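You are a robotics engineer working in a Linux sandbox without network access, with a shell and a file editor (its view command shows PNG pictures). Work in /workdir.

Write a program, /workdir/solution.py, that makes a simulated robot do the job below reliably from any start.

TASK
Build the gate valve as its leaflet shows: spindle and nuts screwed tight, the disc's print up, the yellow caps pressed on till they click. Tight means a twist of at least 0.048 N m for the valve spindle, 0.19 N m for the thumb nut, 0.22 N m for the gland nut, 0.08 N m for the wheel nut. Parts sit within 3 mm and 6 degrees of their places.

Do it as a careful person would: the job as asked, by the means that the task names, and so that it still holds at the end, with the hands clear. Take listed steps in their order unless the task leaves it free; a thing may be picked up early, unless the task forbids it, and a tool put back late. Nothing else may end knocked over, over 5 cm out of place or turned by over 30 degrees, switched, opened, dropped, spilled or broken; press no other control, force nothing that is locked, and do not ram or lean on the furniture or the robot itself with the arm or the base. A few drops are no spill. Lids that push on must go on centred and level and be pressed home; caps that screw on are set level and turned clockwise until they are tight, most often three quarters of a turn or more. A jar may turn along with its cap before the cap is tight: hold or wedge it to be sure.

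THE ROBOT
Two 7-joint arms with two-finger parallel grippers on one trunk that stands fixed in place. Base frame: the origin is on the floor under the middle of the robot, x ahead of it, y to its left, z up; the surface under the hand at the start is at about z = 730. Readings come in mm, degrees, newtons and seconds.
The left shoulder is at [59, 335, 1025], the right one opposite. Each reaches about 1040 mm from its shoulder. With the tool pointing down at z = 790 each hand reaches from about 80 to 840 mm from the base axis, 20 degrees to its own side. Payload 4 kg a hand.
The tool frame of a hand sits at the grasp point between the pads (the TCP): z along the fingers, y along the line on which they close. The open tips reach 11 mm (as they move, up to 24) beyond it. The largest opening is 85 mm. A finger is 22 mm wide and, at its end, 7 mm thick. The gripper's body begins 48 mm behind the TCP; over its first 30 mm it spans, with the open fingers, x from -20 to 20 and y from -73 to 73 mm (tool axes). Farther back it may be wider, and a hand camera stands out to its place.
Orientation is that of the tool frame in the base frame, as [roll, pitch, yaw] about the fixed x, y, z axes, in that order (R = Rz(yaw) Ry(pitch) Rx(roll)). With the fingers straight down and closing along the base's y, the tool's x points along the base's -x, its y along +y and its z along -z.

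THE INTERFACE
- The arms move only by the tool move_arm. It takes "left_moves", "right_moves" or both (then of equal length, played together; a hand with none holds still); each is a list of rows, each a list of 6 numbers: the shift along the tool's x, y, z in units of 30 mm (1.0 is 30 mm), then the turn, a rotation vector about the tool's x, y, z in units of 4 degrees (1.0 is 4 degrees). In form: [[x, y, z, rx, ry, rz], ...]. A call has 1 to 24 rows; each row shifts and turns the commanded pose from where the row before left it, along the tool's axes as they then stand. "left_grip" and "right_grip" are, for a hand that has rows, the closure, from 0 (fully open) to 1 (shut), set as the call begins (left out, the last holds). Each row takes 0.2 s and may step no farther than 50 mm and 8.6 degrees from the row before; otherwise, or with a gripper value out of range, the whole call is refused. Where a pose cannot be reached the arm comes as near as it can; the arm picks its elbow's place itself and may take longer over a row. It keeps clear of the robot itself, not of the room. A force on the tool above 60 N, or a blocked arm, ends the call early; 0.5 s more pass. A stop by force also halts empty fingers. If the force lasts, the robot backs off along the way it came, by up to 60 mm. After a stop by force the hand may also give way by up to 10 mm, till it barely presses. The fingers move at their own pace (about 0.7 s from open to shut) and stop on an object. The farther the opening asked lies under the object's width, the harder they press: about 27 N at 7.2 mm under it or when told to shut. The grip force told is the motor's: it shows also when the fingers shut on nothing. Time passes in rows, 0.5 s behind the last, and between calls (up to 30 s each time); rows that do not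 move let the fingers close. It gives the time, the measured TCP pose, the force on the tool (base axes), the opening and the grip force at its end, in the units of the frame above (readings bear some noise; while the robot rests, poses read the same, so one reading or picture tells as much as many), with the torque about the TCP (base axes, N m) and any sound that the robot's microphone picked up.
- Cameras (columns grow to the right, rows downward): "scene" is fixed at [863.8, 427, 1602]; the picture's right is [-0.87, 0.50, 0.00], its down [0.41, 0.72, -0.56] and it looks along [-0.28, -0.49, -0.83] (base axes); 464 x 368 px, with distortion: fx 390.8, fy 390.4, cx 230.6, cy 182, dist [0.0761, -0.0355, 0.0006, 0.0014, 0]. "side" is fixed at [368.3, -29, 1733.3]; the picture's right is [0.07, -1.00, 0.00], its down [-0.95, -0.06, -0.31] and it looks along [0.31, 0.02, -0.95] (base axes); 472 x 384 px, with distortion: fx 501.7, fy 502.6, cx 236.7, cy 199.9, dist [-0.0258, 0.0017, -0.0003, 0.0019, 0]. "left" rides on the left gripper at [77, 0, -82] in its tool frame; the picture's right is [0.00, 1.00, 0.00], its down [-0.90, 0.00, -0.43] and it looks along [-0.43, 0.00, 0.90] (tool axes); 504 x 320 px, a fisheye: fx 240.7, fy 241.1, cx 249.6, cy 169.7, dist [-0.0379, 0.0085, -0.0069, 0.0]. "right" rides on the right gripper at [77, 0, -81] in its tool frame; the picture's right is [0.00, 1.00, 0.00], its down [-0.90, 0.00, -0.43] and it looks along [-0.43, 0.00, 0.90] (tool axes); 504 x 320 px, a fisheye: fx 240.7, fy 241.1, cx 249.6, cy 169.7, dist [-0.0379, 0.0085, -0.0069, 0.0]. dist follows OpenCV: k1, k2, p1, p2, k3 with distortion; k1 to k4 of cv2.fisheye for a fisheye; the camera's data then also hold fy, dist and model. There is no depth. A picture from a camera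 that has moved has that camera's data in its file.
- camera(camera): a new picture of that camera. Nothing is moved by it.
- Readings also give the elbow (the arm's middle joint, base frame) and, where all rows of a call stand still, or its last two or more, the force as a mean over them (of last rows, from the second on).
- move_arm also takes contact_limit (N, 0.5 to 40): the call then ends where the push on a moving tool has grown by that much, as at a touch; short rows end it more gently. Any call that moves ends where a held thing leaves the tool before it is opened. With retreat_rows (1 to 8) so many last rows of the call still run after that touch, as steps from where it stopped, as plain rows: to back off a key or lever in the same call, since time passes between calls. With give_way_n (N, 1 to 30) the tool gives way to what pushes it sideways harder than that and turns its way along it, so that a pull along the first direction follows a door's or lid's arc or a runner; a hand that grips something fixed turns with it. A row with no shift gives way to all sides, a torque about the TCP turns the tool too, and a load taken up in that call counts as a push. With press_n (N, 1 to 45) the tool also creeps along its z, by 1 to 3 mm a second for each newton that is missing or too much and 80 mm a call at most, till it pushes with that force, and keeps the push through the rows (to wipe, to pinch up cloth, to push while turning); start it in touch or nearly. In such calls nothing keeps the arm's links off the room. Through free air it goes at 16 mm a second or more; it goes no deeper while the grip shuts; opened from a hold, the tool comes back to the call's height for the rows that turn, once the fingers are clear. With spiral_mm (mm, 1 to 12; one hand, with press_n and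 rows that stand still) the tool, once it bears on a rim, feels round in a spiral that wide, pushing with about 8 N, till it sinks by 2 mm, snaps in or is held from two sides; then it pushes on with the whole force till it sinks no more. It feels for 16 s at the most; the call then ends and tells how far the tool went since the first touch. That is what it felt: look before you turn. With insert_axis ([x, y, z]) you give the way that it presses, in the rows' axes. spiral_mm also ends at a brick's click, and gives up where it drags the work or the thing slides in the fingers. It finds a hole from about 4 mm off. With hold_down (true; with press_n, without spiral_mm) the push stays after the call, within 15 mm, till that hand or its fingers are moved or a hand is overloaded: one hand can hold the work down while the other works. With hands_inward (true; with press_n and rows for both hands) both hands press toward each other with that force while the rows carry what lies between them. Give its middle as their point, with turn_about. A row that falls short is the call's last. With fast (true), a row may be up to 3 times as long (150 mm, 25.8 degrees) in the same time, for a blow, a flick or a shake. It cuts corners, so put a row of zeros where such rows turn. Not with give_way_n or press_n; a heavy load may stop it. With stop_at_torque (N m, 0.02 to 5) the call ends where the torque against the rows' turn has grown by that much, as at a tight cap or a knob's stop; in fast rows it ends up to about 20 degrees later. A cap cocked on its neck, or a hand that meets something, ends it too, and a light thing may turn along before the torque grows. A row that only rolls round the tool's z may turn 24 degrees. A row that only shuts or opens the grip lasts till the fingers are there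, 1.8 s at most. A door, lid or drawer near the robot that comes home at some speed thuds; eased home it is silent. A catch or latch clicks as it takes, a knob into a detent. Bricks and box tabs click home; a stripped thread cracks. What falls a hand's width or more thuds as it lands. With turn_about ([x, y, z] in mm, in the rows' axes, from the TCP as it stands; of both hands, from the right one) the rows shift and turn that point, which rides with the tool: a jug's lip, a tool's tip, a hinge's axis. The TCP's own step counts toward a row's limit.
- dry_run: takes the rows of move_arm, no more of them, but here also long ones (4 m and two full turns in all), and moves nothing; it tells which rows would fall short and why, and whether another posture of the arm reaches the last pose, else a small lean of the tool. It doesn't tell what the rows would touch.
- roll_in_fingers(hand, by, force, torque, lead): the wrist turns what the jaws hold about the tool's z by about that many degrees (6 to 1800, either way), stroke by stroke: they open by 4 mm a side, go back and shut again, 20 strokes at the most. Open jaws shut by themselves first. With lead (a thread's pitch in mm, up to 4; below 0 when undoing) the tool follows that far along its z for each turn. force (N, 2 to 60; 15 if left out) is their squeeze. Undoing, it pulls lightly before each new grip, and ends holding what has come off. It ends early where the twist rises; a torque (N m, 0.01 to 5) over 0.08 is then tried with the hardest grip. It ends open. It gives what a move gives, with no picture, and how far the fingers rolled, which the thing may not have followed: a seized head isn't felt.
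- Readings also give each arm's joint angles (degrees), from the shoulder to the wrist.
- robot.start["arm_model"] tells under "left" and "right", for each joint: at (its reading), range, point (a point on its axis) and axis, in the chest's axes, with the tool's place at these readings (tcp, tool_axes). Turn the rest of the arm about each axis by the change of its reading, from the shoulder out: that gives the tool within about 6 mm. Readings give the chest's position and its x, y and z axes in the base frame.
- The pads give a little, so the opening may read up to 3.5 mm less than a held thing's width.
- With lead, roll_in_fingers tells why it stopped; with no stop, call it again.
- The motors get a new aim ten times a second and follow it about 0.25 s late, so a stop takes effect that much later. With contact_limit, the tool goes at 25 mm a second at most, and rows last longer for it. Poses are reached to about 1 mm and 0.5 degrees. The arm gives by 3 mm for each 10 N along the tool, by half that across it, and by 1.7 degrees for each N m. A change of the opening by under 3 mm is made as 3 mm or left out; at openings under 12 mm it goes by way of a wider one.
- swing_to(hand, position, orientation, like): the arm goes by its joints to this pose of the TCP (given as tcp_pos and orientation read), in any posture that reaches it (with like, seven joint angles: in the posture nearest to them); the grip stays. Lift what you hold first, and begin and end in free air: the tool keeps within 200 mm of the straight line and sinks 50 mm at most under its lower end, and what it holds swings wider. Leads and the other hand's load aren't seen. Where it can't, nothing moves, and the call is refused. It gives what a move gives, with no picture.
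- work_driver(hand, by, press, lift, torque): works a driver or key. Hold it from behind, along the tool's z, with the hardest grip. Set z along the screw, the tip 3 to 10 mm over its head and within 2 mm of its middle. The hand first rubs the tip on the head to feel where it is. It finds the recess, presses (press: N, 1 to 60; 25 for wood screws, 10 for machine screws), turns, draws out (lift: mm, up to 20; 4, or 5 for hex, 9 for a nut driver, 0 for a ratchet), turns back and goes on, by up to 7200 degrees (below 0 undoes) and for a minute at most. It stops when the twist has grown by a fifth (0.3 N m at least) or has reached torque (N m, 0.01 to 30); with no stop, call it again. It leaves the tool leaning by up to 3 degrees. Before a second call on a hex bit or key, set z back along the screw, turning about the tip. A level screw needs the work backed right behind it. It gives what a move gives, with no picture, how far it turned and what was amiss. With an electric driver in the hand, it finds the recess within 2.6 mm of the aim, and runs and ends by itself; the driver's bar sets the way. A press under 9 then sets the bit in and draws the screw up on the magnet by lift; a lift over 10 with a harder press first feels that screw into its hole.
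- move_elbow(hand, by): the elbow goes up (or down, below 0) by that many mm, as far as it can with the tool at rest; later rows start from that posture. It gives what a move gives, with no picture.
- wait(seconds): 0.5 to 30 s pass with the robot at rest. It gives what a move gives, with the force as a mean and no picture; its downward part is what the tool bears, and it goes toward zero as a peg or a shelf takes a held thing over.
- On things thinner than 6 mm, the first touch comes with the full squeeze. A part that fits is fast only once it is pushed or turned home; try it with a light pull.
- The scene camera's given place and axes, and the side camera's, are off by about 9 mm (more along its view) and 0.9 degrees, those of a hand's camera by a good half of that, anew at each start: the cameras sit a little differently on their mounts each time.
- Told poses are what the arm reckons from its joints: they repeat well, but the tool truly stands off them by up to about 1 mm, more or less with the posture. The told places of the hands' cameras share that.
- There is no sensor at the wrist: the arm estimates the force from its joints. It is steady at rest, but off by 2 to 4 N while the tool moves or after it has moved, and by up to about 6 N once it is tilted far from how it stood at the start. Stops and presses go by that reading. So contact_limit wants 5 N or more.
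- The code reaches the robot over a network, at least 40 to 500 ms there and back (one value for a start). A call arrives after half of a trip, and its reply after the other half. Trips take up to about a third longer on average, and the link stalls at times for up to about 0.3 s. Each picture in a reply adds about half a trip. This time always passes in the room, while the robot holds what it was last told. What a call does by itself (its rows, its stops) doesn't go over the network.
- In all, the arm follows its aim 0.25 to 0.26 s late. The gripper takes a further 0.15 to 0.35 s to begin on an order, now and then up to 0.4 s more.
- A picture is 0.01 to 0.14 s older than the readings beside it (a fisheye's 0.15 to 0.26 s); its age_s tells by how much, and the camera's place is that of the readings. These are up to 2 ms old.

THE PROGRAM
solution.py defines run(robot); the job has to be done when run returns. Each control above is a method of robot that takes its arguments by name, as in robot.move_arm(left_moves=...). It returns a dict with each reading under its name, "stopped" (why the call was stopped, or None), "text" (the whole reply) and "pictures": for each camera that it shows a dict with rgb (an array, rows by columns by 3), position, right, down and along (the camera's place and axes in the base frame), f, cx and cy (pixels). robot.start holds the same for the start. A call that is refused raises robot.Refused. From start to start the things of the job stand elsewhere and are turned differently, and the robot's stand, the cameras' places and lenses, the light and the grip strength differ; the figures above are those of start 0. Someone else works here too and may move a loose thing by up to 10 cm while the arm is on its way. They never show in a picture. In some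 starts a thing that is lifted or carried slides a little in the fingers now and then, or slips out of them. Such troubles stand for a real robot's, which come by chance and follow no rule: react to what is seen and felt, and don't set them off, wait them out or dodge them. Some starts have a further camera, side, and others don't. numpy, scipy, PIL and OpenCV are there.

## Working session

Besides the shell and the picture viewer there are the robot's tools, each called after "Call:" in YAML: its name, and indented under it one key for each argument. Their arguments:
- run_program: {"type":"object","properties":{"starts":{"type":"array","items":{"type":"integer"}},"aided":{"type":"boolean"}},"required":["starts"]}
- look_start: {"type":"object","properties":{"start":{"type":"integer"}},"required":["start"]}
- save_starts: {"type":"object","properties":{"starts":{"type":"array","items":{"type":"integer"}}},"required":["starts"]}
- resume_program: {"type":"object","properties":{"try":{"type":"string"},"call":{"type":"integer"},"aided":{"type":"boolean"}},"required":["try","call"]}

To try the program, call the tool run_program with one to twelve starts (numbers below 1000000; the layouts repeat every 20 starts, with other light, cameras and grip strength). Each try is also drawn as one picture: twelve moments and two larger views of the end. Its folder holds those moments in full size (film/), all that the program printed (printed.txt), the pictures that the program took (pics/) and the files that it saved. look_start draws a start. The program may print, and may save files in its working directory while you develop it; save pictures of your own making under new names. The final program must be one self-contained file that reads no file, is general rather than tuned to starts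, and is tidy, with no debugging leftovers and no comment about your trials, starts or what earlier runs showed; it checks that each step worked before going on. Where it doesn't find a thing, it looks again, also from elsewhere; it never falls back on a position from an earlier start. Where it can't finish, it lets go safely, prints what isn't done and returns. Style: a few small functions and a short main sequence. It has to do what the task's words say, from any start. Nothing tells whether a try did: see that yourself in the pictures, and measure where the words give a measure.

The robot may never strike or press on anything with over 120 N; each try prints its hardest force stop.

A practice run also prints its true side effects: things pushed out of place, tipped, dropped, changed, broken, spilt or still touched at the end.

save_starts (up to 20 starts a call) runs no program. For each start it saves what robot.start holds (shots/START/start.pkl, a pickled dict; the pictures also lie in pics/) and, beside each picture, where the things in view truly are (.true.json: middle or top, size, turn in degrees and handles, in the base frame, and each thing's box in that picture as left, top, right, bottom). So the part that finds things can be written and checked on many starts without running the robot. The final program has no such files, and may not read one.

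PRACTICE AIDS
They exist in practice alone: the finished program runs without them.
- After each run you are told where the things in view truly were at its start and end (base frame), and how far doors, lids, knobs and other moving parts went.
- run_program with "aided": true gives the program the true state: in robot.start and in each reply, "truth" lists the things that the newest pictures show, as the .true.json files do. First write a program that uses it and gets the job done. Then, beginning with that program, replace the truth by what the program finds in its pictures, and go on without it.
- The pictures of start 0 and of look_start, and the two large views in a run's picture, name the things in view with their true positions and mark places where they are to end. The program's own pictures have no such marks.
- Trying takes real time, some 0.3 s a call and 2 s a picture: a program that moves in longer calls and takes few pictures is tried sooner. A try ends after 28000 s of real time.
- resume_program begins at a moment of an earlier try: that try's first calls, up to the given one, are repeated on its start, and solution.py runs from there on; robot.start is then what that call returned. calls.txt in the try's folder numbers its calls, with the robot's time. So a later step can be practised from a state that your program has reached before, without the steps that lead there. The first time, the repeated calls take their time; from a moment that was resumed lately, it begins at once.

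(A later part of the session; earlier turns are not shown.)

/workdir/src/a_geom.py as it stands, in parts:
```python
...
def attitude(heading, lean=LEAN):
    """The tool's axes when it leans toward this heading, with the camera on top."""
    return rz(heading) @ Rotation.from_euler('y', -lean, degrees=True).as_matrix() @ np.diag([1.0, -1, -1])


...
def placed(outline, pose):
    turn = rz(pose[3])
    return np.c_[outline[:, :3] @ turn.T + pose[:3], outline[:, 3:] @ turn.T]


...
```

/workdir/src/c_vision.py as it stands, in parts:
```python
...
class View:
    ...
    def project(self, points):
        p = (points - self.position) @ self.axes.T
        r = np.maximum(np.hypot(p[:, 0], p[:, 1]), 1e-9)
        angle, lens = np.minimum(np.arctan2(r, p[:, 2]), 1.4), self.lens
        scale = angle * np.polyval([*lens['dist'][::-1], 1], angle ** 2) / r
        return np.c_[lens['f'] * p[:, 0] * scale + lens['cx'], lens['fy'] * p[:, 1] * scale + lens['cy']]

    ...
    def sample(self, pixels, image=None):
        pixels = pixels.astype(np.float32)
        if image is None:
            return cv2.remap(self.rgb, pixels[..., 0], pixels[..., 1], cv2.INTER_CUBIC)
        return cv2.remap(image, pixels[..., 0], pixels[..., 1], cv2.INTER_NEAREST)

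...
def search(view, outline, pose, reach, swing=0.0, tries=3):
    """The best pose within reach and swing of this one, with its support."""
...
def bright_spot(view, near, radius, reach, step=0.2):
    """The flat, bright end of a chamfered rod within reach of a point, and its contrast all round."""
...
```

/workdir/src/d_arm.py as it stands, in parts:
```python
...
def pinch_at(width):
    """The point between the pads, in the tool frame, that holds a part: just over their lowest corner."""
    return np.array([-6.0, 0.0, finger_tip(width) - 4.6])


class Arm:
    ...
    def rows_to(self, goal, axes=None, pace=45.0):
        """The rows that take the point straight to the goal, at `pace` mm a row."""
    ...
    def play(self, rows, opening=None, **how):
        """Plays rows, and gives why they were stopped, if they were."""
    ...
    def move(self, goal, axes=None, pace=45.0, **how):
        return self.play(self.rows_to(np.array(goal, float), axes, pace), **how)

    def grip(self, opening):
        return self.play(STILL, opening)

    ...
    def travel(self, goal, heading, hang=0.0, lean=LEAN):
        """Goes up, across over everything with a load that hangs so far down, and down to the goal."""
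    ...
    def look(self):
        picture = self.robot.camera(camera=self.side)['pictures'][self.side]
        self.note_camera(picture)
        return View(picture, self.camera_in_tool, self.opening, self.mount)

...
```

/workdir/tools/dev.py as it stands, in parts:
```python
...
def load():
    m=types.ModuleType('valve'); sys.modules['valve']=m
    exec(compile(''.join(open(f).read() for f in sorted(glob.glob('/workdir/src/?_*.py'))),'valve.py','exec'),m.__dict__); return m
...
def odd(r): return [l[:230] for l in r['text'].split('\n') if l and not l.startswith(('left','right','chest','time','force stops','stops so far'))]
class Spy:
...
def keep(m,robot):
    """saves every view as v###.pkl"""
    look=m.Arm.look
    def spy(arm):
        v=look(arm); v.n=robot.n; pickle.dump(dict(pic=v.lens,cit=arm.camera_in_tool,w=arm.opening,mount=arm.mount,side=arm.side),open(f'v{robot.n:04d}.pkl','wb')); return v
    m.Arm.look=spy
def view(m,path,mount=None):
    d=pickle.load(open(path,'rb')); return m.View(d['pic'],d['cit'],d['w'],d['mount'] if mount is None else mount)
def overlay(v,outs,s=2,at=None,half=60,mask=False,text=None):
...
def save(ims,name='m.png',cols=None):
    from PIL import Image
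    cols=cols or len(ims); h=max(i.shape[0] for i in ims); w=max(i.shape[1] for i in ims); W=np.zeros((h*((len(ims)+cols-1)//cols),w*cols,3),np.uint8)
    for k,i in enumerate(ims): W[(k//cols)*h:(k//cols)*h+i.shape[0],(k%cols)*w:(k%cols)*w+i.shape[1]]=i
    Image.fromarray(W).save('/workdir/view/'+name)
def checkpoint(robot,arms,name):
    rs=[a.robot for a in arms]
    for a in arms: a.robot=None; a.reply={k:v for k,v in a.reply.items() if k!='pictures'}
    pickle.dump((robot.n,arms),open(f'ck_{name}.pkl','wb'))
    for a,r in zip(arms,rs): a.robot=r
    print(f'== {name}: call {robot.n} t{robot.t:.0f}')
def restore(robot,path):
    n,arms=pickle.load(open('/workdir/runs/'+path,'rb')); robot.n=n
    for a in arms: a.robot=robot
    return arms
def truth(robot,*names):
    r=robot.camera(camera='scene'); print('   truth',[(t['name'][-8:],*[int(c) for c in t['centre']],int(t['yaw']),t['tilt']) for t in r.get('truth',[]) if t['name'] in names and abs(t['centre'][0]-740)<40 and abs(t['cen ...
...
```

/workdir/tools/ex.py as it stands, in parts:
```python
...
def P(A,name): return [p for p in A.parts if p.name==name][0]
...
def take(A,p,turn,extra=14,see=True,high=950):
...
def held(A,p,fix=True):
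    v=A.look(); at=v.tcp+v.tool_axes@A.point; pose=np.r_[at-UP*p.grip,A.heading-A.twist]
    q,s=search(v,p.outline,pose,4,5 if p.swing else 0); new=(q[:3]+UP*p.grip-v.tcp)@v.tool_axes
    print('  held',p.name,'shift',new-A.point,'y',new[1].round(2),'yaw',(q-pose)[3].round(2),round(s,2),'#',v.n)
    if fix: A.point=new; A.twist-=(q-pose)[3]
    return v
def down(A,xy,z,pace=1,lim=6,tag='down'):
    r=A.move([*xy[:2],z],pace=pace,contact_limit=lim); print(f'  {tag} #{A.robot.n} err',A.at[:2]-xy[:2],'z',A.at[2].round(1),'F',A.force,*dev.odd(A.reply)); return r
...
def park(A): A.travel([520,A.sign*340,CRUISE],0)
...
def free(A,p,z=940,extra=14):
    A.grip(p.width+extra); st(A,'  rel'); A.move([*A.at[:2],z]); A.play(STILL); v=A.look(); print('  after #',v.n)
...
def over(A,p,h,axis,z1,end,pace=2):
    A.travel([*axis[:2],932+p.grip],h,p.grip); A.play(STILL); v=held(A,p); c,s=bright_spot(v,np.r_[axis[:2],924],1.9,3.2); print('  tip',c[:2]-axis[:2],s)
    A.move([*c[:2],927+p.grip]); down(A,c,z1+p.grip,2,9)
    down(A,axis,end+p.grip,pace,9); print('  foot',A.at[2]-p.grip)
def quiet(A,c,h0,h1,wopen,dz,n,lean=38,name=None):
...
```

View /workdir/view/m.png

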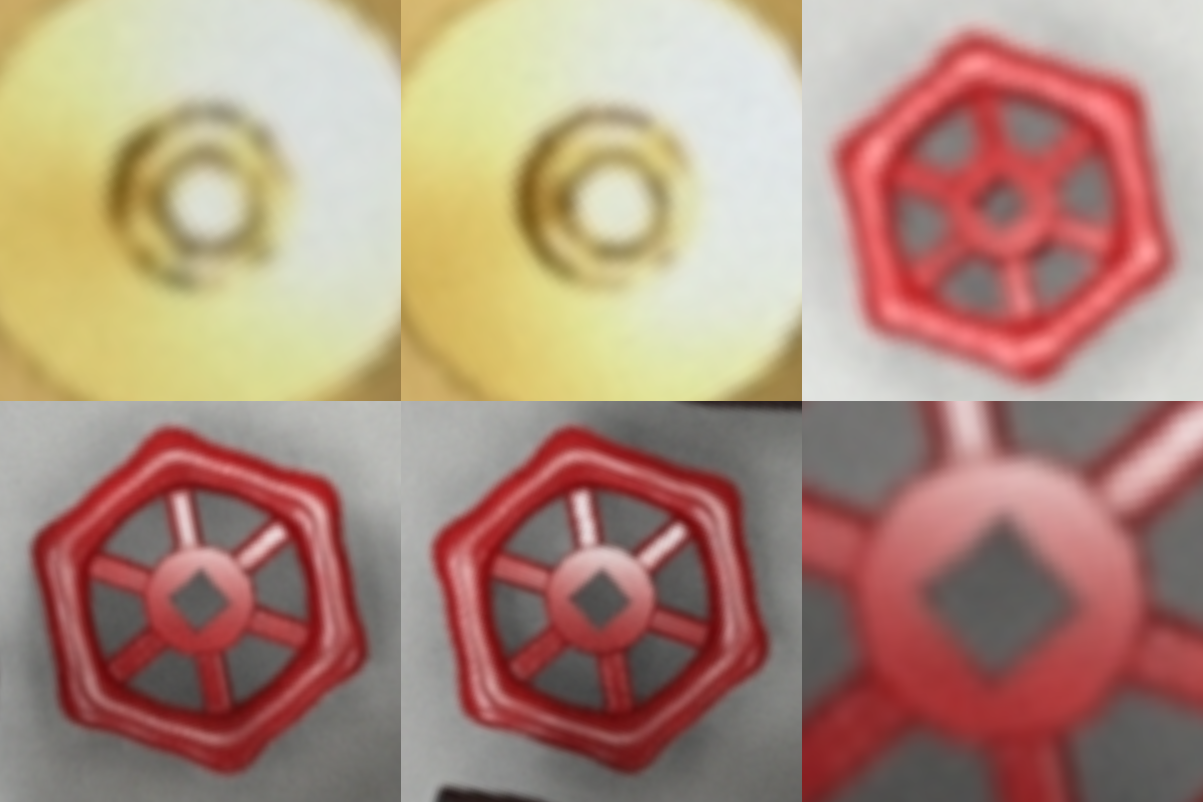

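```bash
cd /workdir; cat > solution.py <<'EOF'
import sys; sys.path.insert(0,'/workdir/tools')
from ex import *
def square(v,q):
    sc=[]
    for k in (0,60,120):
        c=v.sample(v.project(placed(arc(4.6,9,start=-22.5,end=337.5,count=8),q+[0,0,0,k])[:,:3])[None])[0]; r=c[:,0]-c[:,1]; sc.append(r[::2].mean()-r[1::2].mean())
    print('square',sc); return q[3]+60*np.argmax(sc)
def run(robot):
    robot=dev.Spy(robot); dev.keep(m,robot)
    arms=L,R=dev.restore(robot,'030_start0/ck_wheel0.pkl'); n=R.axis
    p=P(R,'handwheel'); v=R.look(); q,s=search(v,p.outline,p.pose,3,4); q[3]=square(v,q); p.pose=q; p.grip=7.4
    h,place=min((((q[3]+k+60)%180-60,k) for k in (30,90)),key=lambda t:abs(t[0]-30)); print(q,h,place)
    take(R,p,h,11); dev.truth(robot,'spare handwheel')
    R.travel([*n[:2],932+p.grip],place,p.grip); R.play(STILL); v=held(R,p); c,s=bright_spot(v,np.r_[n[:2],924],1.9,2); print('  tip',c[:2]-n[:2],s,'twist',R.twist)
    R.move([*c[:2],927+p.grip],attitude(R.twist%180)); down(R,c,912+p.grip,2,9); down(R,c,897+p.grip,1,9); dev.truth(robot,'spare handwheel','valve spindle')
    free(R,p,940,11); dev.truth(robot,'spare handwheel','valve spindle'); dev.checkpoint(robot,arms,'wheel')
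    p=P(R,'disc'); take(R,p,15); over(R,p,20,n,919,914,1); free(R,p,940); dev.truth(robot,'wheel disc'); dev.checkpoint(robot,arms,'disc')
    p=P(R,'wheel nut'); take(R,p,15); R.travel([*n[:2],932+p.grip],90,p.grip); R.play(STILL); held(R,p); R.move([*c[:2],927+p.grip]); down(R,c,912+p.grip,1,7); dev.truth(robot,'wheel nut')
    dev.checkpoint(robot,arms,'wnut0')
EOF
```

```text
(no output)
```

Call:
resume_program:
  try: "030_start0"
  call: 853
  aided: true

```text
start 0: the program ran to its end; ended at 1934 s after 66 calls; force stops 0; side effects: gv wheel nut is still touched; picture: runs/031_start0/film.png
truly, at the start (base frame, mm): gate wedge middle [735.0, 276.0, 785.0], turned -96.0 degrees; thrust washer middle [724.0, 163.0, 757.0], turned -96.0 degrees; bonnet gasket middle [571.0, 238.0, 758.0], turned -96.0 degrees; valve bonnet middle [621.0, 33.0, 762.0], turned -76.0 degrees; bonnet washer middle [744.0, -276.0, 757.0], turned -110.0 degrees; bonnet washer middle [692.0, -257.0, 757.0], turned -110.0 degrees; packing ring middle [660.0, 283.0, 757.0], turned -96.0 degrees; packing ring middle [654.0, 229.0, 757.0], turned -96.0 degrees; packing ring middle [648.0, 176.0, 757.0], turned -96.0 degrees; packing gland middle [640.0, -238.0, 754.0], turned -110.0 degrees; spare handwheel middle [611.0, -122.0, 734.0], turned -49.0 degrees; wheel disc middle [622.0, -288.0, 757.0], turned -110.0 degrees; valve spindle middle [730.0, 216.0, 807.0], turned -96.0 degrees; thumb nut middle [725.0, -326.0, 755.0], turned -110.0 degrees; stud cap middle [706.0, -377.0, 755.0], turned -110.0 degrees; thumb nut middle [673.0, -307.0, 755.0], turned -110.0 degrees
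truly, at the end (base frame, mm): bonnet gasket middle [739.0, -21.0, 809.0], turned -90.0 degrees; valve bonnet middle [740.0, -19.0, 843.0], turned -90.0 degrees; spare handwheel middle [740.0, -20.0, 904.0], turned -91.0 degrees; wheel disc middle [739.0, -20.0, 910.0], turned -107.0 degrees; valve spindle middle [740.0, -20.0, 865.0], turned -90.0 degrees; thumb nut middle [740.0, -74.0, 829.0], turned -53.0 degrees; stud cap middle [740.0, -74.0, 846.0], turned -84.0 degrees; thumb nut middle [740.0, 34.0, 829.0], turned -163.0 degrees; stud cap middle [740.0, 34.0, 846.0], turned -144.0 degrees; gland nut middle [740.0, -19.0, 877.0], turned -52.0 degrees; wheel nut middle [739.0, -20.0, 923.0], turned -36.0 degrees; gate valve leaflet middle [976.0, -78.0, 863.0], turned -93.0 degrees; slotted parts board middle [646.0, 230.0, 752.0], turned -96.0 degrees; pegged parts board middle [645.0, -297.0, 745.0], turned -110.0 degrees
square [np.float32(-7.643711), np.float32(25.944843), np.float32(-15.132919)]
[ 610.   -122.87  730.     38.86] 68.85807617142768 30
handwheel seen [0.17 0.34 0.   0.27] 0.88 # 859
  grip err [ 0.27 -0.31  0.31] w 52.2 F [-1.7 -1.6  1.3]
   truth []
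  held handwheel shift [-0.02  0.68 -0.02] y 0.41 yaw 3.46 0.78 # 869
  tip [ 0.2 -0.6] 101.67438 twist 26.273860668185623
  down #871 err [0.6  0.15] z 919.4 F [-0.6 -3.3 -0.7]
  down #872 err [0.85 0.  ] z 907.6 F [-3.3 -2.3  3.6]
   truth [('andwheel', 741, -20, 904, -92, 0), (' spindle', 740, -20, 865, -90, 0)]
  rel #874 t1872 at[739.68 -20.67 907.52] F[-2.3 -2.7  0.1] T[ 0.39 -0.27  0.33] w62.2
  after # 877
   truth [('andwheel', 741, -20, 904, -92, 0), (' spindle', 740, -20, 865, -90, 0)]
== wheel: call 878 t1876
disc seen [-0.32 -0.38  0.    0.  ] 1.0 # 884
  grip err [-0.31 -0.22  0.1 ] w 27.8 F [-3.3 -4.9 -0.4]
  held disc shift [-0.07  0.61 -0.05] y 0.53 yaw 0.0 0.86 # 893
  tip [ 0.6 -0.6] 86.59391
  down #895 err [-0.13 -0.02] z 919.8 F [-1.2 -2.7 -0.7]
  down #896 err [-0.13  0.08] z 915.7 F [-1.3 -5.   0.3]
  foot 914.4844553487388
  rel #897 t1903 at[738.8  -19.79 915.58] F[-1.3 -5.   0.4] T[ 0.46 -0.11  0.45] w41.4
  after # 900
   truth [('eel disc', 740, -20, 910, -108, 0)]
== disc: call 901 t1905
wheel nut seen [-0.41 -0.36  0.    0.  ] 1.0 # 907
  grip err [ 0.43  0.26 -0.05] w 20.0 F [-2.4 -3.1  1.2]
  held wheel nut shift [0.54 0.13 0.42] y 0.28 yaw 0.0 0.9 # 916
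  down #918 err [0.5  0.25] z 926.1 F [-1.3 -0.6  1.6] stopped in row 15 (right hand): the force on the tool changed by as much as was asked; the commanded pose now lies on the row's line, as far along as the tool got
   truth [('heel nut', 739, -20, 923, -36, 0)]
== wnut0: call 919 t1933
```

```bash
cd /workdir; cat > solution.py <<'EOF'
import sys; sys.path.insert(0,'/workdir/tools')
from ex import *
def run(robot):
    robot=dev.Spy(robot); dev.keep(m,robot)
    arms=L,R=dev.restore(robot,'031_start0/ck_wnut0.pkl'); n=R.axis
    c=np.r_[n[:2],925.8]
    c=quiet(R,c,90,-15,29,.29,18); dev.truth(robot,'wheel nut','spare handwheel','valve spindle'); dev.checkpoint(robot,arms,'wnut1')
    for k in range(7):
        c=quiet(R,c,90,-15,29,.29 if k<3 else 0,1); dev.truth(robot,'wheel nut','spare handwheel','valve spindle')
    R.move(c+UP*25); R.play(STILL); R.look()
    dev.checkpoint(robot,arms,'wnut2'); park(R)
EOF
```

```text
(no output)
```

Call:
resume_program:
  try: "031_start0"
  call: 919
  aided: true

```text
start 0: the program ran to its end; ended at 2206 s after 89 calls; force stops 0; side effects: none; picture: runs/032_start0/film.png
truly, at the start (base frame, mm): gate wedge middle [735.0, 276.0, 785.0], turned -96.0 degrees; thrust washer middle [724.0, 163.0, 757.0], turned -96.0 degrees; bonnet gasket middle [571.0, 238.0, 758.0], turned -96.0 degrees; valve bonnet middle [621.0, 33.0, 762.0], turned -76.0 degrees; bonnet washer middle [744.0, -276.0, 757.0], turned -110.0 degrees; bonnet washer middle [692.0, -257.0, 757.0], turned -110.0 degrees; packing ring middle [660.0, 283.0, 757.0], turned -96.0 degrees; packing ring middle [654.0, 229.0, 757.0], turned -96.0 degrees; packing ring middle [648.0, 176.0, 757.0], turned -96.0 degrees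; packing gland middle [640.0, -238.0, 754.0], turned -110.0 degrees; spare handwheel middle [611.0, -122.0, 734.0], turned -49.0 degrees; wheel disc middle [622.0, -288.0, 757.0], turned -110.0 degrees; valve spindle middle [730.0, 216.0, 807.0], turned -96.0 degrees; thumb nut middle [725.0, -326.0, 755.0], turned -110.0 degrees; stud cap middle [706.0, -377.0, 755.0], turned -110.0 degrees; thumb nut middle [673.0, -307.0, 755.0], turned -110.0 degrees
truly, at the end (base frame, mm): bonnet gasket middle [739.0, -21.0, 809.0], turned -90.0 degrees; valve bonnet middle [740.0, -19.0, 843.0], turned -90.0 degrees; spare handwheel middle [739.0, -20.0, 905.0], turned -93.0 degrees; wheel disc middle [739.0, -19.0, 910.0], turned -109.0 degrees; valve spindle middle [740.0, -20.0, 865.0], turned -92.0 degrees; thumb nut middle [740.0, -74.0, 829.0], turned -53.0 degrees; stud cap middle [740.0, -74.0, 846.0], turned -84.0 degrees; thumb nut middle [740.0, 34.0, 829.0], turned -163.0 degrees; stud cap middle [740.0, 34.0, 846.0], turned -144.0 degrees; gland nut middle [740.0, -19.0, 877.0], turned -51.0 degrees; wheel nut middle [739.0, -19.0, 917.0], turned -38.0 degrees; pegged parts board middle [645.0, -297.0, 745.0], turned -110.0 degrees; slotted parts board middle [646.0, 230.0, 752.0], turned -96.0 degrees; short copper riser middle [675.0, -610.0, 773.0], turned -90.0 degrees; return bend middle [610.0, -665.0, 781.0], turned -90.0 degrees; short copper riser middle [735.0, -610.0, 773.0], turned -90.0 degrees
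  ax [ 0.09  0.11 -0.01  0.13  0.13  0.15  0.15  0.12  0.06  0.14  0.12  0.11  0.19  0.15  0.06 -0.05  0.11  0.2 ] # 973 2121.4
   truth [('andwheel', 739, -19, 905, -93, 1), (' spindle', 740, -20, 865, -92, 1), ('heel nut', 739, -19, 918, -118, 1)]
== wnut1: call 974 t2121
  ax [-0.07] # 977 2132.1
   truth [('andwheel', 739, -19, 905, -93, 1), (' spindle', 740, -20, 865, -92, 1), ('heel nut', 739, -19, 917, 138, 1)]
  ax [0.07] # 981 2142.8
   truth [('andwheel', 739, -20, 905, -93, 0), (' spindle', 740, -20, 865, -92, 0), ('heel nut', 740, -20, 917, 33, 0)]
  ax [0.22] # 985 2153.6
   truth [('andwheel', 739, -19, 905, -93, 1), (' spindle', 740, -20, 865, -92, 1), ('heel nut', 740, -19, 917, -38, 1)]
  ax [0.14] # 989 2164.7
   truth [('andwheel', 739, -20, 905, -93, 1), (' spindle', 740, -20, 865, -92, 1), ('heel nut', 739, -19, 917, -38, 1)]
  ax [0.13] # 993 2175.6
   truth [('andwheel', 739, -19, 905, -93, 1), (' spindle', 740, -20, 865, -92, 1), ('heel nut', 739, -19, 917, -38, 1)]
  ax [0.17] # 997 2186.4
   truth [('andwheel', 739, -20, 905, -93, 1), (' spindle', 740, -20, 865, -92, 1), ('heel nut', 739, -20, 917, -38, 1)]
  ax [0.09] # 1001 2197.0
   truth [('andwheel', 739, -20, 905, -93, 1), (' spindle', 740, -20, 865, -92, 1), ('heel nut', 739, -19, 917, -38, 1)]
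== wnut2: call 1005 t2199
```

```bash
cd /workdir; cat > solution.py <<'EOF'
import sys; sys.path.insert(0,'/workdir/tools')
from ex import *
def creep(A,c,h0,h1,w,name,n):
    out=[]
    for k in range(n):
        A.move(c,attitude(h0)); A.grip(0); rows=[]
        for h in np.linspace(h0,h1,49)[1:]: rows+=A.rows_to(c,attitude(h))
        A.play(rows); o=dev.odd(A.reply); A.grip(w)
        out.append([t['yaw'] for t in A.robot.camera(camera='scene')['truth'] if t['name']==name and t['centre'][1]<0][0])
        if o: print(k,o)
    print(name,out)
def run(robot):
    robot=dev.Spy(robot); dev.keep(m,robot)
    arms=L,R=dev.restore(robot,'023_start0/ck_gnut2.pkl'); n=R.axis
    c=np.r_[n[:2],879]; R.move(c+UP*20); creep(R,c,90,-10,43,'gland nut',14); R.move(c+UP*65)
    c=np.r_[R.studs[1][:2],829]; R.point=pinch_at(25); R.grip(34); R.travel(c+UP*30,70); R.move(c)
    creep(R,c,90,8,34,'thumb nut',16)
EOF
```

```text
(no output)
```

Call:
resume_program:
  try: "023_start0"
  call: 831
  aided: true

```text
start 0: the program ran to its end; ended at 2366 s after 187 calls; force stops 0; side effects: none; picture: runs/033_start0/film.png
truly, at the start (base frame, mm): gate wedge middle [735.0, 276.0, 785.0], turned -96.0 degrees; thrust washer middle [724.0, 163.0, 757.0], turned -96.0 degrees; bonnet gasket middle [571.0, 238.0, 758.0], turned -96.0 degrees; valve bonnet middle [621.0, 33.0, 762.0], turned -76.0 degrees; bonnet washer middle [744.0, -276.0, 757.0], turned -110.0 degrees; bonnet washer middle [692.0, -257.0, 757.0], turned -110.0 degrees; packing ring middle [660.0, 283.0, 757.0], turned -96.0 degrees; packing ring middle [654.0, 229.0, 757.0], turned -96.0 degrees; packing ring middle [648.0, 176.0, 757.0], turned -96.0 degrees; packing gland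 middle [640.0, -238.0, 754.0], turned -110.0 degrees; spare handwheel middle [611.0, -122.0, 734.0], turned -49.0 degrees; wheel disc middle [622.0, -288.0, 757.0], turned -110.0 degrees; valve spindle middle [730.0, 216.0, 807.0], turned -96.0 degrees; thumb nut middle [725.0, -326.0, 755.0], turned -110.0 degrees; stud cap middle [706.0, -377.0, 755.0], turned -110.0 degrees; thumb nut middle [673.0, -307.0, 755.0], turned -110.0 degrees
truly, at the end (base frame, mm): bonnet gasket middle [739.0, -21.0, 809.0], turned -90.0 degrees; valve bonnet middle [740.0, -20.0, 843.0], turned -91.0 degrees; spare handwheel middle [611.0, -122.0, 734.0], turned -49.0 degrees; wheel disc middle [622.0, -288.0, 757.0], turned -110.0 degrees; valve spindle middle [740.0, -20.0, 865.0], turned -90.0 degrees; thumb nut middle [740.0, -74.0, 829.0], turned -69.0 degrees; stud cap middle [740.0, -74.0, 846.0], turned -84.0 degrees; thumb nut middle [740.0, 34.0, 829.0], turned -163.0 degrees; stud cap middle [740.0, 34.0, 846.0], turned -144.0 degrees; gland nut middle [740.0, -20.0, 877.0], turned -59.0 degrees; wheel nut middle [603.0, -339.0, 754.0], turned -110.0 degrees; gate valve leaflet middle [976.0, -78.0, 863.0], turned -93.0 degrees; pegged parts board middle [645.0, -297.0, 745.0], turned -110.0 degrees; slotted parts board middle [646.0, 230.0, 752.0], turned -96.0 degrees
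gland nut [-53.0, -53.0, -54.0, -55.0, -55.0, -56.0, -56.0, -57.0, -57.0, -58.0, -58.0, -59.0, -59.0, -60.0]
thumb nut [-55.0, -57.0, -59.0, -60.0, -62.0, -63.0, -63.0, -64.0, -65.0, -66.0, -66.0, -67.0, -67.0, -68.0, -68.0, -69.0]
```

```bash
cd /workdir; sed -n 11,16p runs/014_start0/solution.py | cut -c1-300; echo; sed -n '/def run/,$p' runs/015_start0/solution.py | cut -c1-300; sed -n '/def run/,$p' runs/016_start0/solution.py | cut -c1-300; grep -v "^  after\|truth" runs/015_start0/printed.txt | cut -c1-150 | head -20; grep "held\|down\|foot" runs/016_start0/printed.txt | cut -c1-110|head -12
```

```text
    dev.checkpoint(robot,arms,'survey')
    p=P(L,'wedge'); take(L,p,p.pose[3]-27,high=900)
    L.swing(V(L,0,950),attitude(-27)); L.move(V(L,0,812+66)); held(L,p)
    c=V(L,0,0,-2.3); L.move([*c[:2],809+66]); down(L,c,796+66); down(L,V(L,0,0,-.5),751+66,2)
    L.grip(32); L.move(V(L,0,845)); v=L.look(); print('wedge',search(v,p.outline,np.r_[V(L,0,750),0],5),v.n); L.move(V(L,0,930))
    dev.checkpoint(robot,arms,'wedge')

def run(robot):
    robot=dev.Spy(robot); dev.keep(m,robot)
    arms=L,R=dev.restore(robot,'014_start0/ck_spin1.pkl')
    recal(L,'014_start0',(26,29,32,35,38)); recal(R,'014_start0',(7,10,13,16))
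    L.move(V(L,0,832),attitude(-27)); L.grip(30); L.move(V(L,0,940)); L.play(STILL); v=L.look(); print('top',v.n)
    L.move(V(L,0,940,-30)); L.play(STILL); v=L.look()
    L.move(V(L,0,940),attitude(-90)); L.play(STILL); v=L.look(); L.valve,s=fit([v],BODY,L.valve); print(L.valve,s)
    dev.truth(robot,'valve spindle','gate wedge')
    p=P(L,'gasket'); take(L,p,p.pose[3]-90)
    L.travel(V(L,0,935),-90); held(L,p); L.move(V(L,0,853),attitude(L.valve[3]+L.twist),pace=20); L.play(STILL); v=held(L,p); print(fit([v],BODY,L.valve))
    dev.checkpoint(robot,arms,'gasket0')
    L.move(V(L,0,850),attitude(L.valve[3]+L.twist)); down(L,V(L,0,0),835); L.look()
    L.grip(72); st(L,'rel'); L.move(V(L,0,940)); L.play(STILL); L.look()
    dev.truth(robot,'valve spindle','bonnet gasket')
    dev.checkpoint(robot,arms,'gasket1')
def run(robot):
    robot=dev.Spy(robot); dev.keep(m,robot)
    arms=L,R=dev.restore(robot,'015_start0/ck_gasket1.pkl')
    L.point=pinch_at(22); L.grip(36); t=tip(L,-27)
    p=P(L,'thrust washer'); take(L,p,-15); put(L,p,t,-27,924,885,1.5); free(L,p)
    dev.truth(robot,'valve spindle','thrust washer'); dev.checkpoint(robot,arms,'thrust')
    t=tip(L,-27)
    p=P(L,'bonnet'); take(L,p,p.pose[3]-27)
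    L.travel([*t[:2],932+p.grip],-27,p.grip); held(L,p); L.move([*t[:2],930+p.grip],attitude(L.valve[3]+L.twist))
    dev.checkpoint(robot,arms,'bonnet0')
    down(L,t,895+p.grip,3); L.look(); down(L,t,872+p.grip,1); down(L,V(L,0,0),850+p.grip,1); held(L,p); down(L,V(L,0,0),840+p.grip,1); down(L,V(L,0,0),807+p.grip,2)
    free(L,p); dev.truth(robot,'valve spindle','thrust washer','valve bonnet'); park(L); dev.checkpoint(robot,arms,'bonnet')
    R.point=pinch_at(18); R.grip(31); R.studs=[stud(R,54,-18),stud(R,-54,45)]
    for k,h in((0,-18),(1,45)):
        p=P(R,f'washer {k+1}'); take(R,p,15); put(R,p,R.studs[k],h,846,828); free(R,p,870,10)
    dev.truth(robot,'bonnet washer'); dev.checkpoint(robot,arms,'washers')
True [ 0.75 -4.14  2.49 -0.25 -0.4  -0.26] [646.24 231.13 748.    -6.27] [740.86 -19.62 730.    -0.08]
True [ 0.47  4.33  4.16 -0.33  0.15  0.01] [ 644.4  -297.32  748.    -20.27] [739.64 -20.6  730.     0.01]
top 141
[740.64 -19.51 730.     0.03] 0.9158878504672897
gasket seen [ 0.03 -0.04  0.   -0.06] 1.0 # 154
  grip err [-0.19  0.24  0.32] w 58.1 F [-2.2 -0.2  4.6]
  held gasket shift [0.79 0.56 0.62] y 0.33 yaw -0.02 0.84 # 162
  held gasket shift [ 0.1  -0.01  0.08] y 0.33 yaw 0.0 0.89 # 165
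(array([740.76, -19.71, 730.  ,   0.03]), np.float64(0.4485981308411215))
== gasket0: call 165 t387
  down #167 err [-0.29 -0.54] z 835.1 F [-4.9 -1.4  4.9]
rel #169 t394 at[740.93 -18.83 834.59] F[-1.   1.2  2.6] T[ 0.08 -0.29 -0.11] w72.2
== gasket1: call 173 t397
  held thrust washer shift [0.96 0.48 0.75] y 0.28 yaw 0.0 0.86 # 193
  down #195 err [0.24 0.02] z 921.5 F [0.9 2.7 5.1]
  down #196 err [-0.13  0.01] z 887.5 F [-1.6  1.3  3.7]
  foot z 886.0
  held bonnet shift [0.57 0.59 0.44] y 0.68 yaw -0.28 0.77 # 220
  down #222 err [ 0.26 -0.3 ] z 953.0 F [-1.3  2.3 -0.5]
  down #224 err [ 0.16 -0.4 ] z 936.6 F [ 0.2  0.8 -6.3] stopped in row 18 (left hand): the force on the tool 
  down #226 err [ 0.28 -0.29] z 907.9 F [-1.3  1.7 -3.1]
  held bonnet shift [-0.11  0.07 -0.08] y 0.75 yaw 0.13 0.77 # 227
  down #228 err [-0.27 -0.79] z 897.7 F [-0.1  2.  -4. ]
  down #229 err [-0.16 -0.47] z 869.0 F [-0.4  0.1 -0.3] stopped in row 17 (left hand): the force on the tool 
  held washer 1 shift [ 1.32 -0.34  1.03] y 0.02 yaw 0.0 1.0 # 262
```

```bash
cd /workdir; ls runs/014_start0/v*.pkl runs/015_start0/v*.pkl runs/016_start0/v*.pkl | sed 's/runs.//;s/_start0.v/:/;s/.pkl//' | tr '\n' ' '; python3 - <<'EOF'
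import sys; sys.path.insert(0,'/workdir/tools')
from ex import *
import glob
fs=sorted(glob.glob('runs/014_start0/v*.pkl'))
dev.save([dev.overlay(dev.view(m,f),[],1,text=f[-8:-4]) for f in fs[:16]],'m.png',4)
EOF
```

```text
014:0007 014:0010 014:0013 014:0016 014:0019 014:0022 014:0026 014:0029 014:0032 014:0035 014:0038 014:0041 014:0046 014:0054 014:0060 014:0066 014:0074 015:0141 015:0144 015:0147 015:0154 015:0162 015:0165 015:0168 015:0172 016:0179 016:0184 016:0193 016:0200 016:0206 016:0212 016:0220 016:0223 016:0227 016:0233 016:0243 016:0248 016:0253 016:0262 016:0269 016:0275 016:0284 016:0291 
```

View /workdir/view/m.png

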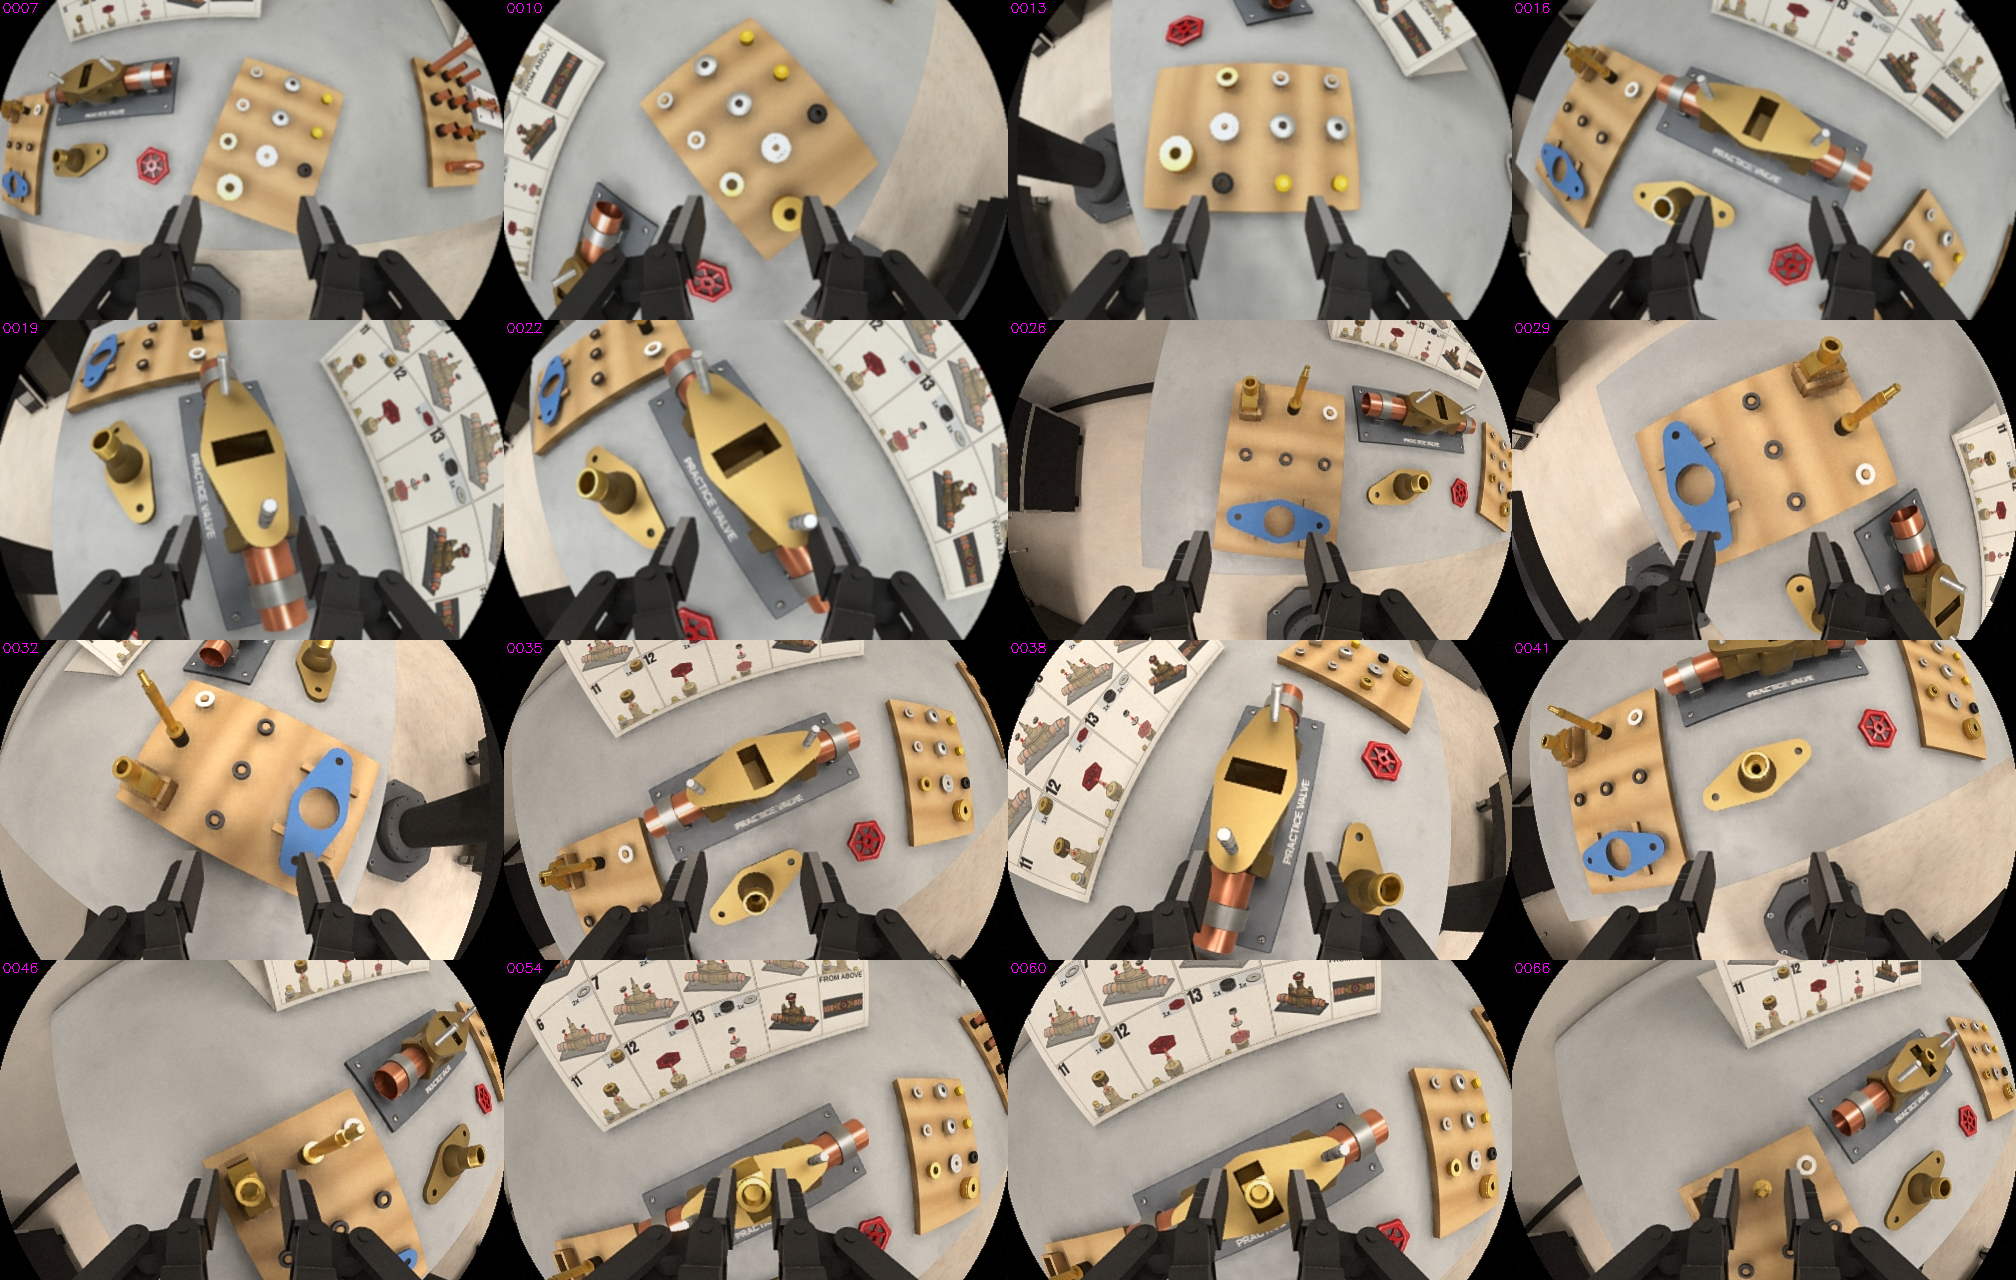

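```bash
cd /workdir; python3 - <<'EOF'
import json,glob
for s in range(20):
    T={}
    for f in glob.glob(f'shots/{s}/pics/*.true.json'):
        for t in json.load(open(f))['things']: T[t['name']]=t
    g=lambda n:f"{T[n]['yaw']:.0f}/{T[n]['tilt']}"
    print(s,*[g(n) for n in ('gate wedge','valve spindle','bonnet gasket','valve bonnet','spare handwheel','wheel disc')],end=' | ')
    if s%2: print()
EOF
grep -n "stopped\|heard" runs/03[01]_start0/log.txt | cut -c1-20,150-400 | head -3
```

```text
0 -96/2 -96/0 -96/0 -76/0 -49/0 -110/0 | 1 -84/2 -84/0 -84/0 -103/0 -79/0 -91/0 | 
2 -95/2 -95/0 -95/0 -79/0 -96/0 -83/0 | 3 -90/2 -90/0 -90/0 -88/0 -68/0 -93/0 | 
4 -98/2 -98/0 -98/0 -95/0 -88/0 -100/0 | 5 -120/2 -120/0 -120/0 -90/0 -62/0 -128/0 | 
6 -99/2 -99/0 -99/0 -79/0 -57/0 -100/0 | 7 -89/2 -89/0 -89/0 -78/0 -100/0 -125/0 | 
8 -76/2 -76/0 -76/0 -92/0 -74/0 -97/0 | 9 -86/2 -86/0 -86/0 -59/0 -73/0 -98/0 | 
10 -73/2 -73/0 -73/0 -77/0 -62/0 -86/0 | 11 -94/2 -94/0 -94/0 -84/0 -85/0 -90/0 | 
12 -89/2 -89/0 -89/0 -105/0 -88/0 -97/0 | 13 -84/2 -84/0 -84/0 -82/0 -54/0 -89/0 | 
14 -86/2 -86/0 -86/0 -78/0 -48/0 -106/0 | 15 -91/2 -91/0 -91/0 -95/0 -105/0 -80/0 | 
16 -107/2 -107/0 -107/0 -103/0 -77/0 -91/0 | 17 -109/2 -109/0 -109/0 -86/0 -75/0 -89/0 | 
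18 -108/2 -108/0 -108/0 -78/0 -67/0 -78/0 | 19 -101/2 -101/0 -101/0 -85/0 -75/0 -76/0 | 
runs/031_start0/log.5 w 20.0 g 27.0 q 2 66 -33 32 -7 76 77 stopped in row 15 (right hand): the force on the tool changed by as much as was asked; the commanded pose now lies on the row's line, as far along as the tool got
```

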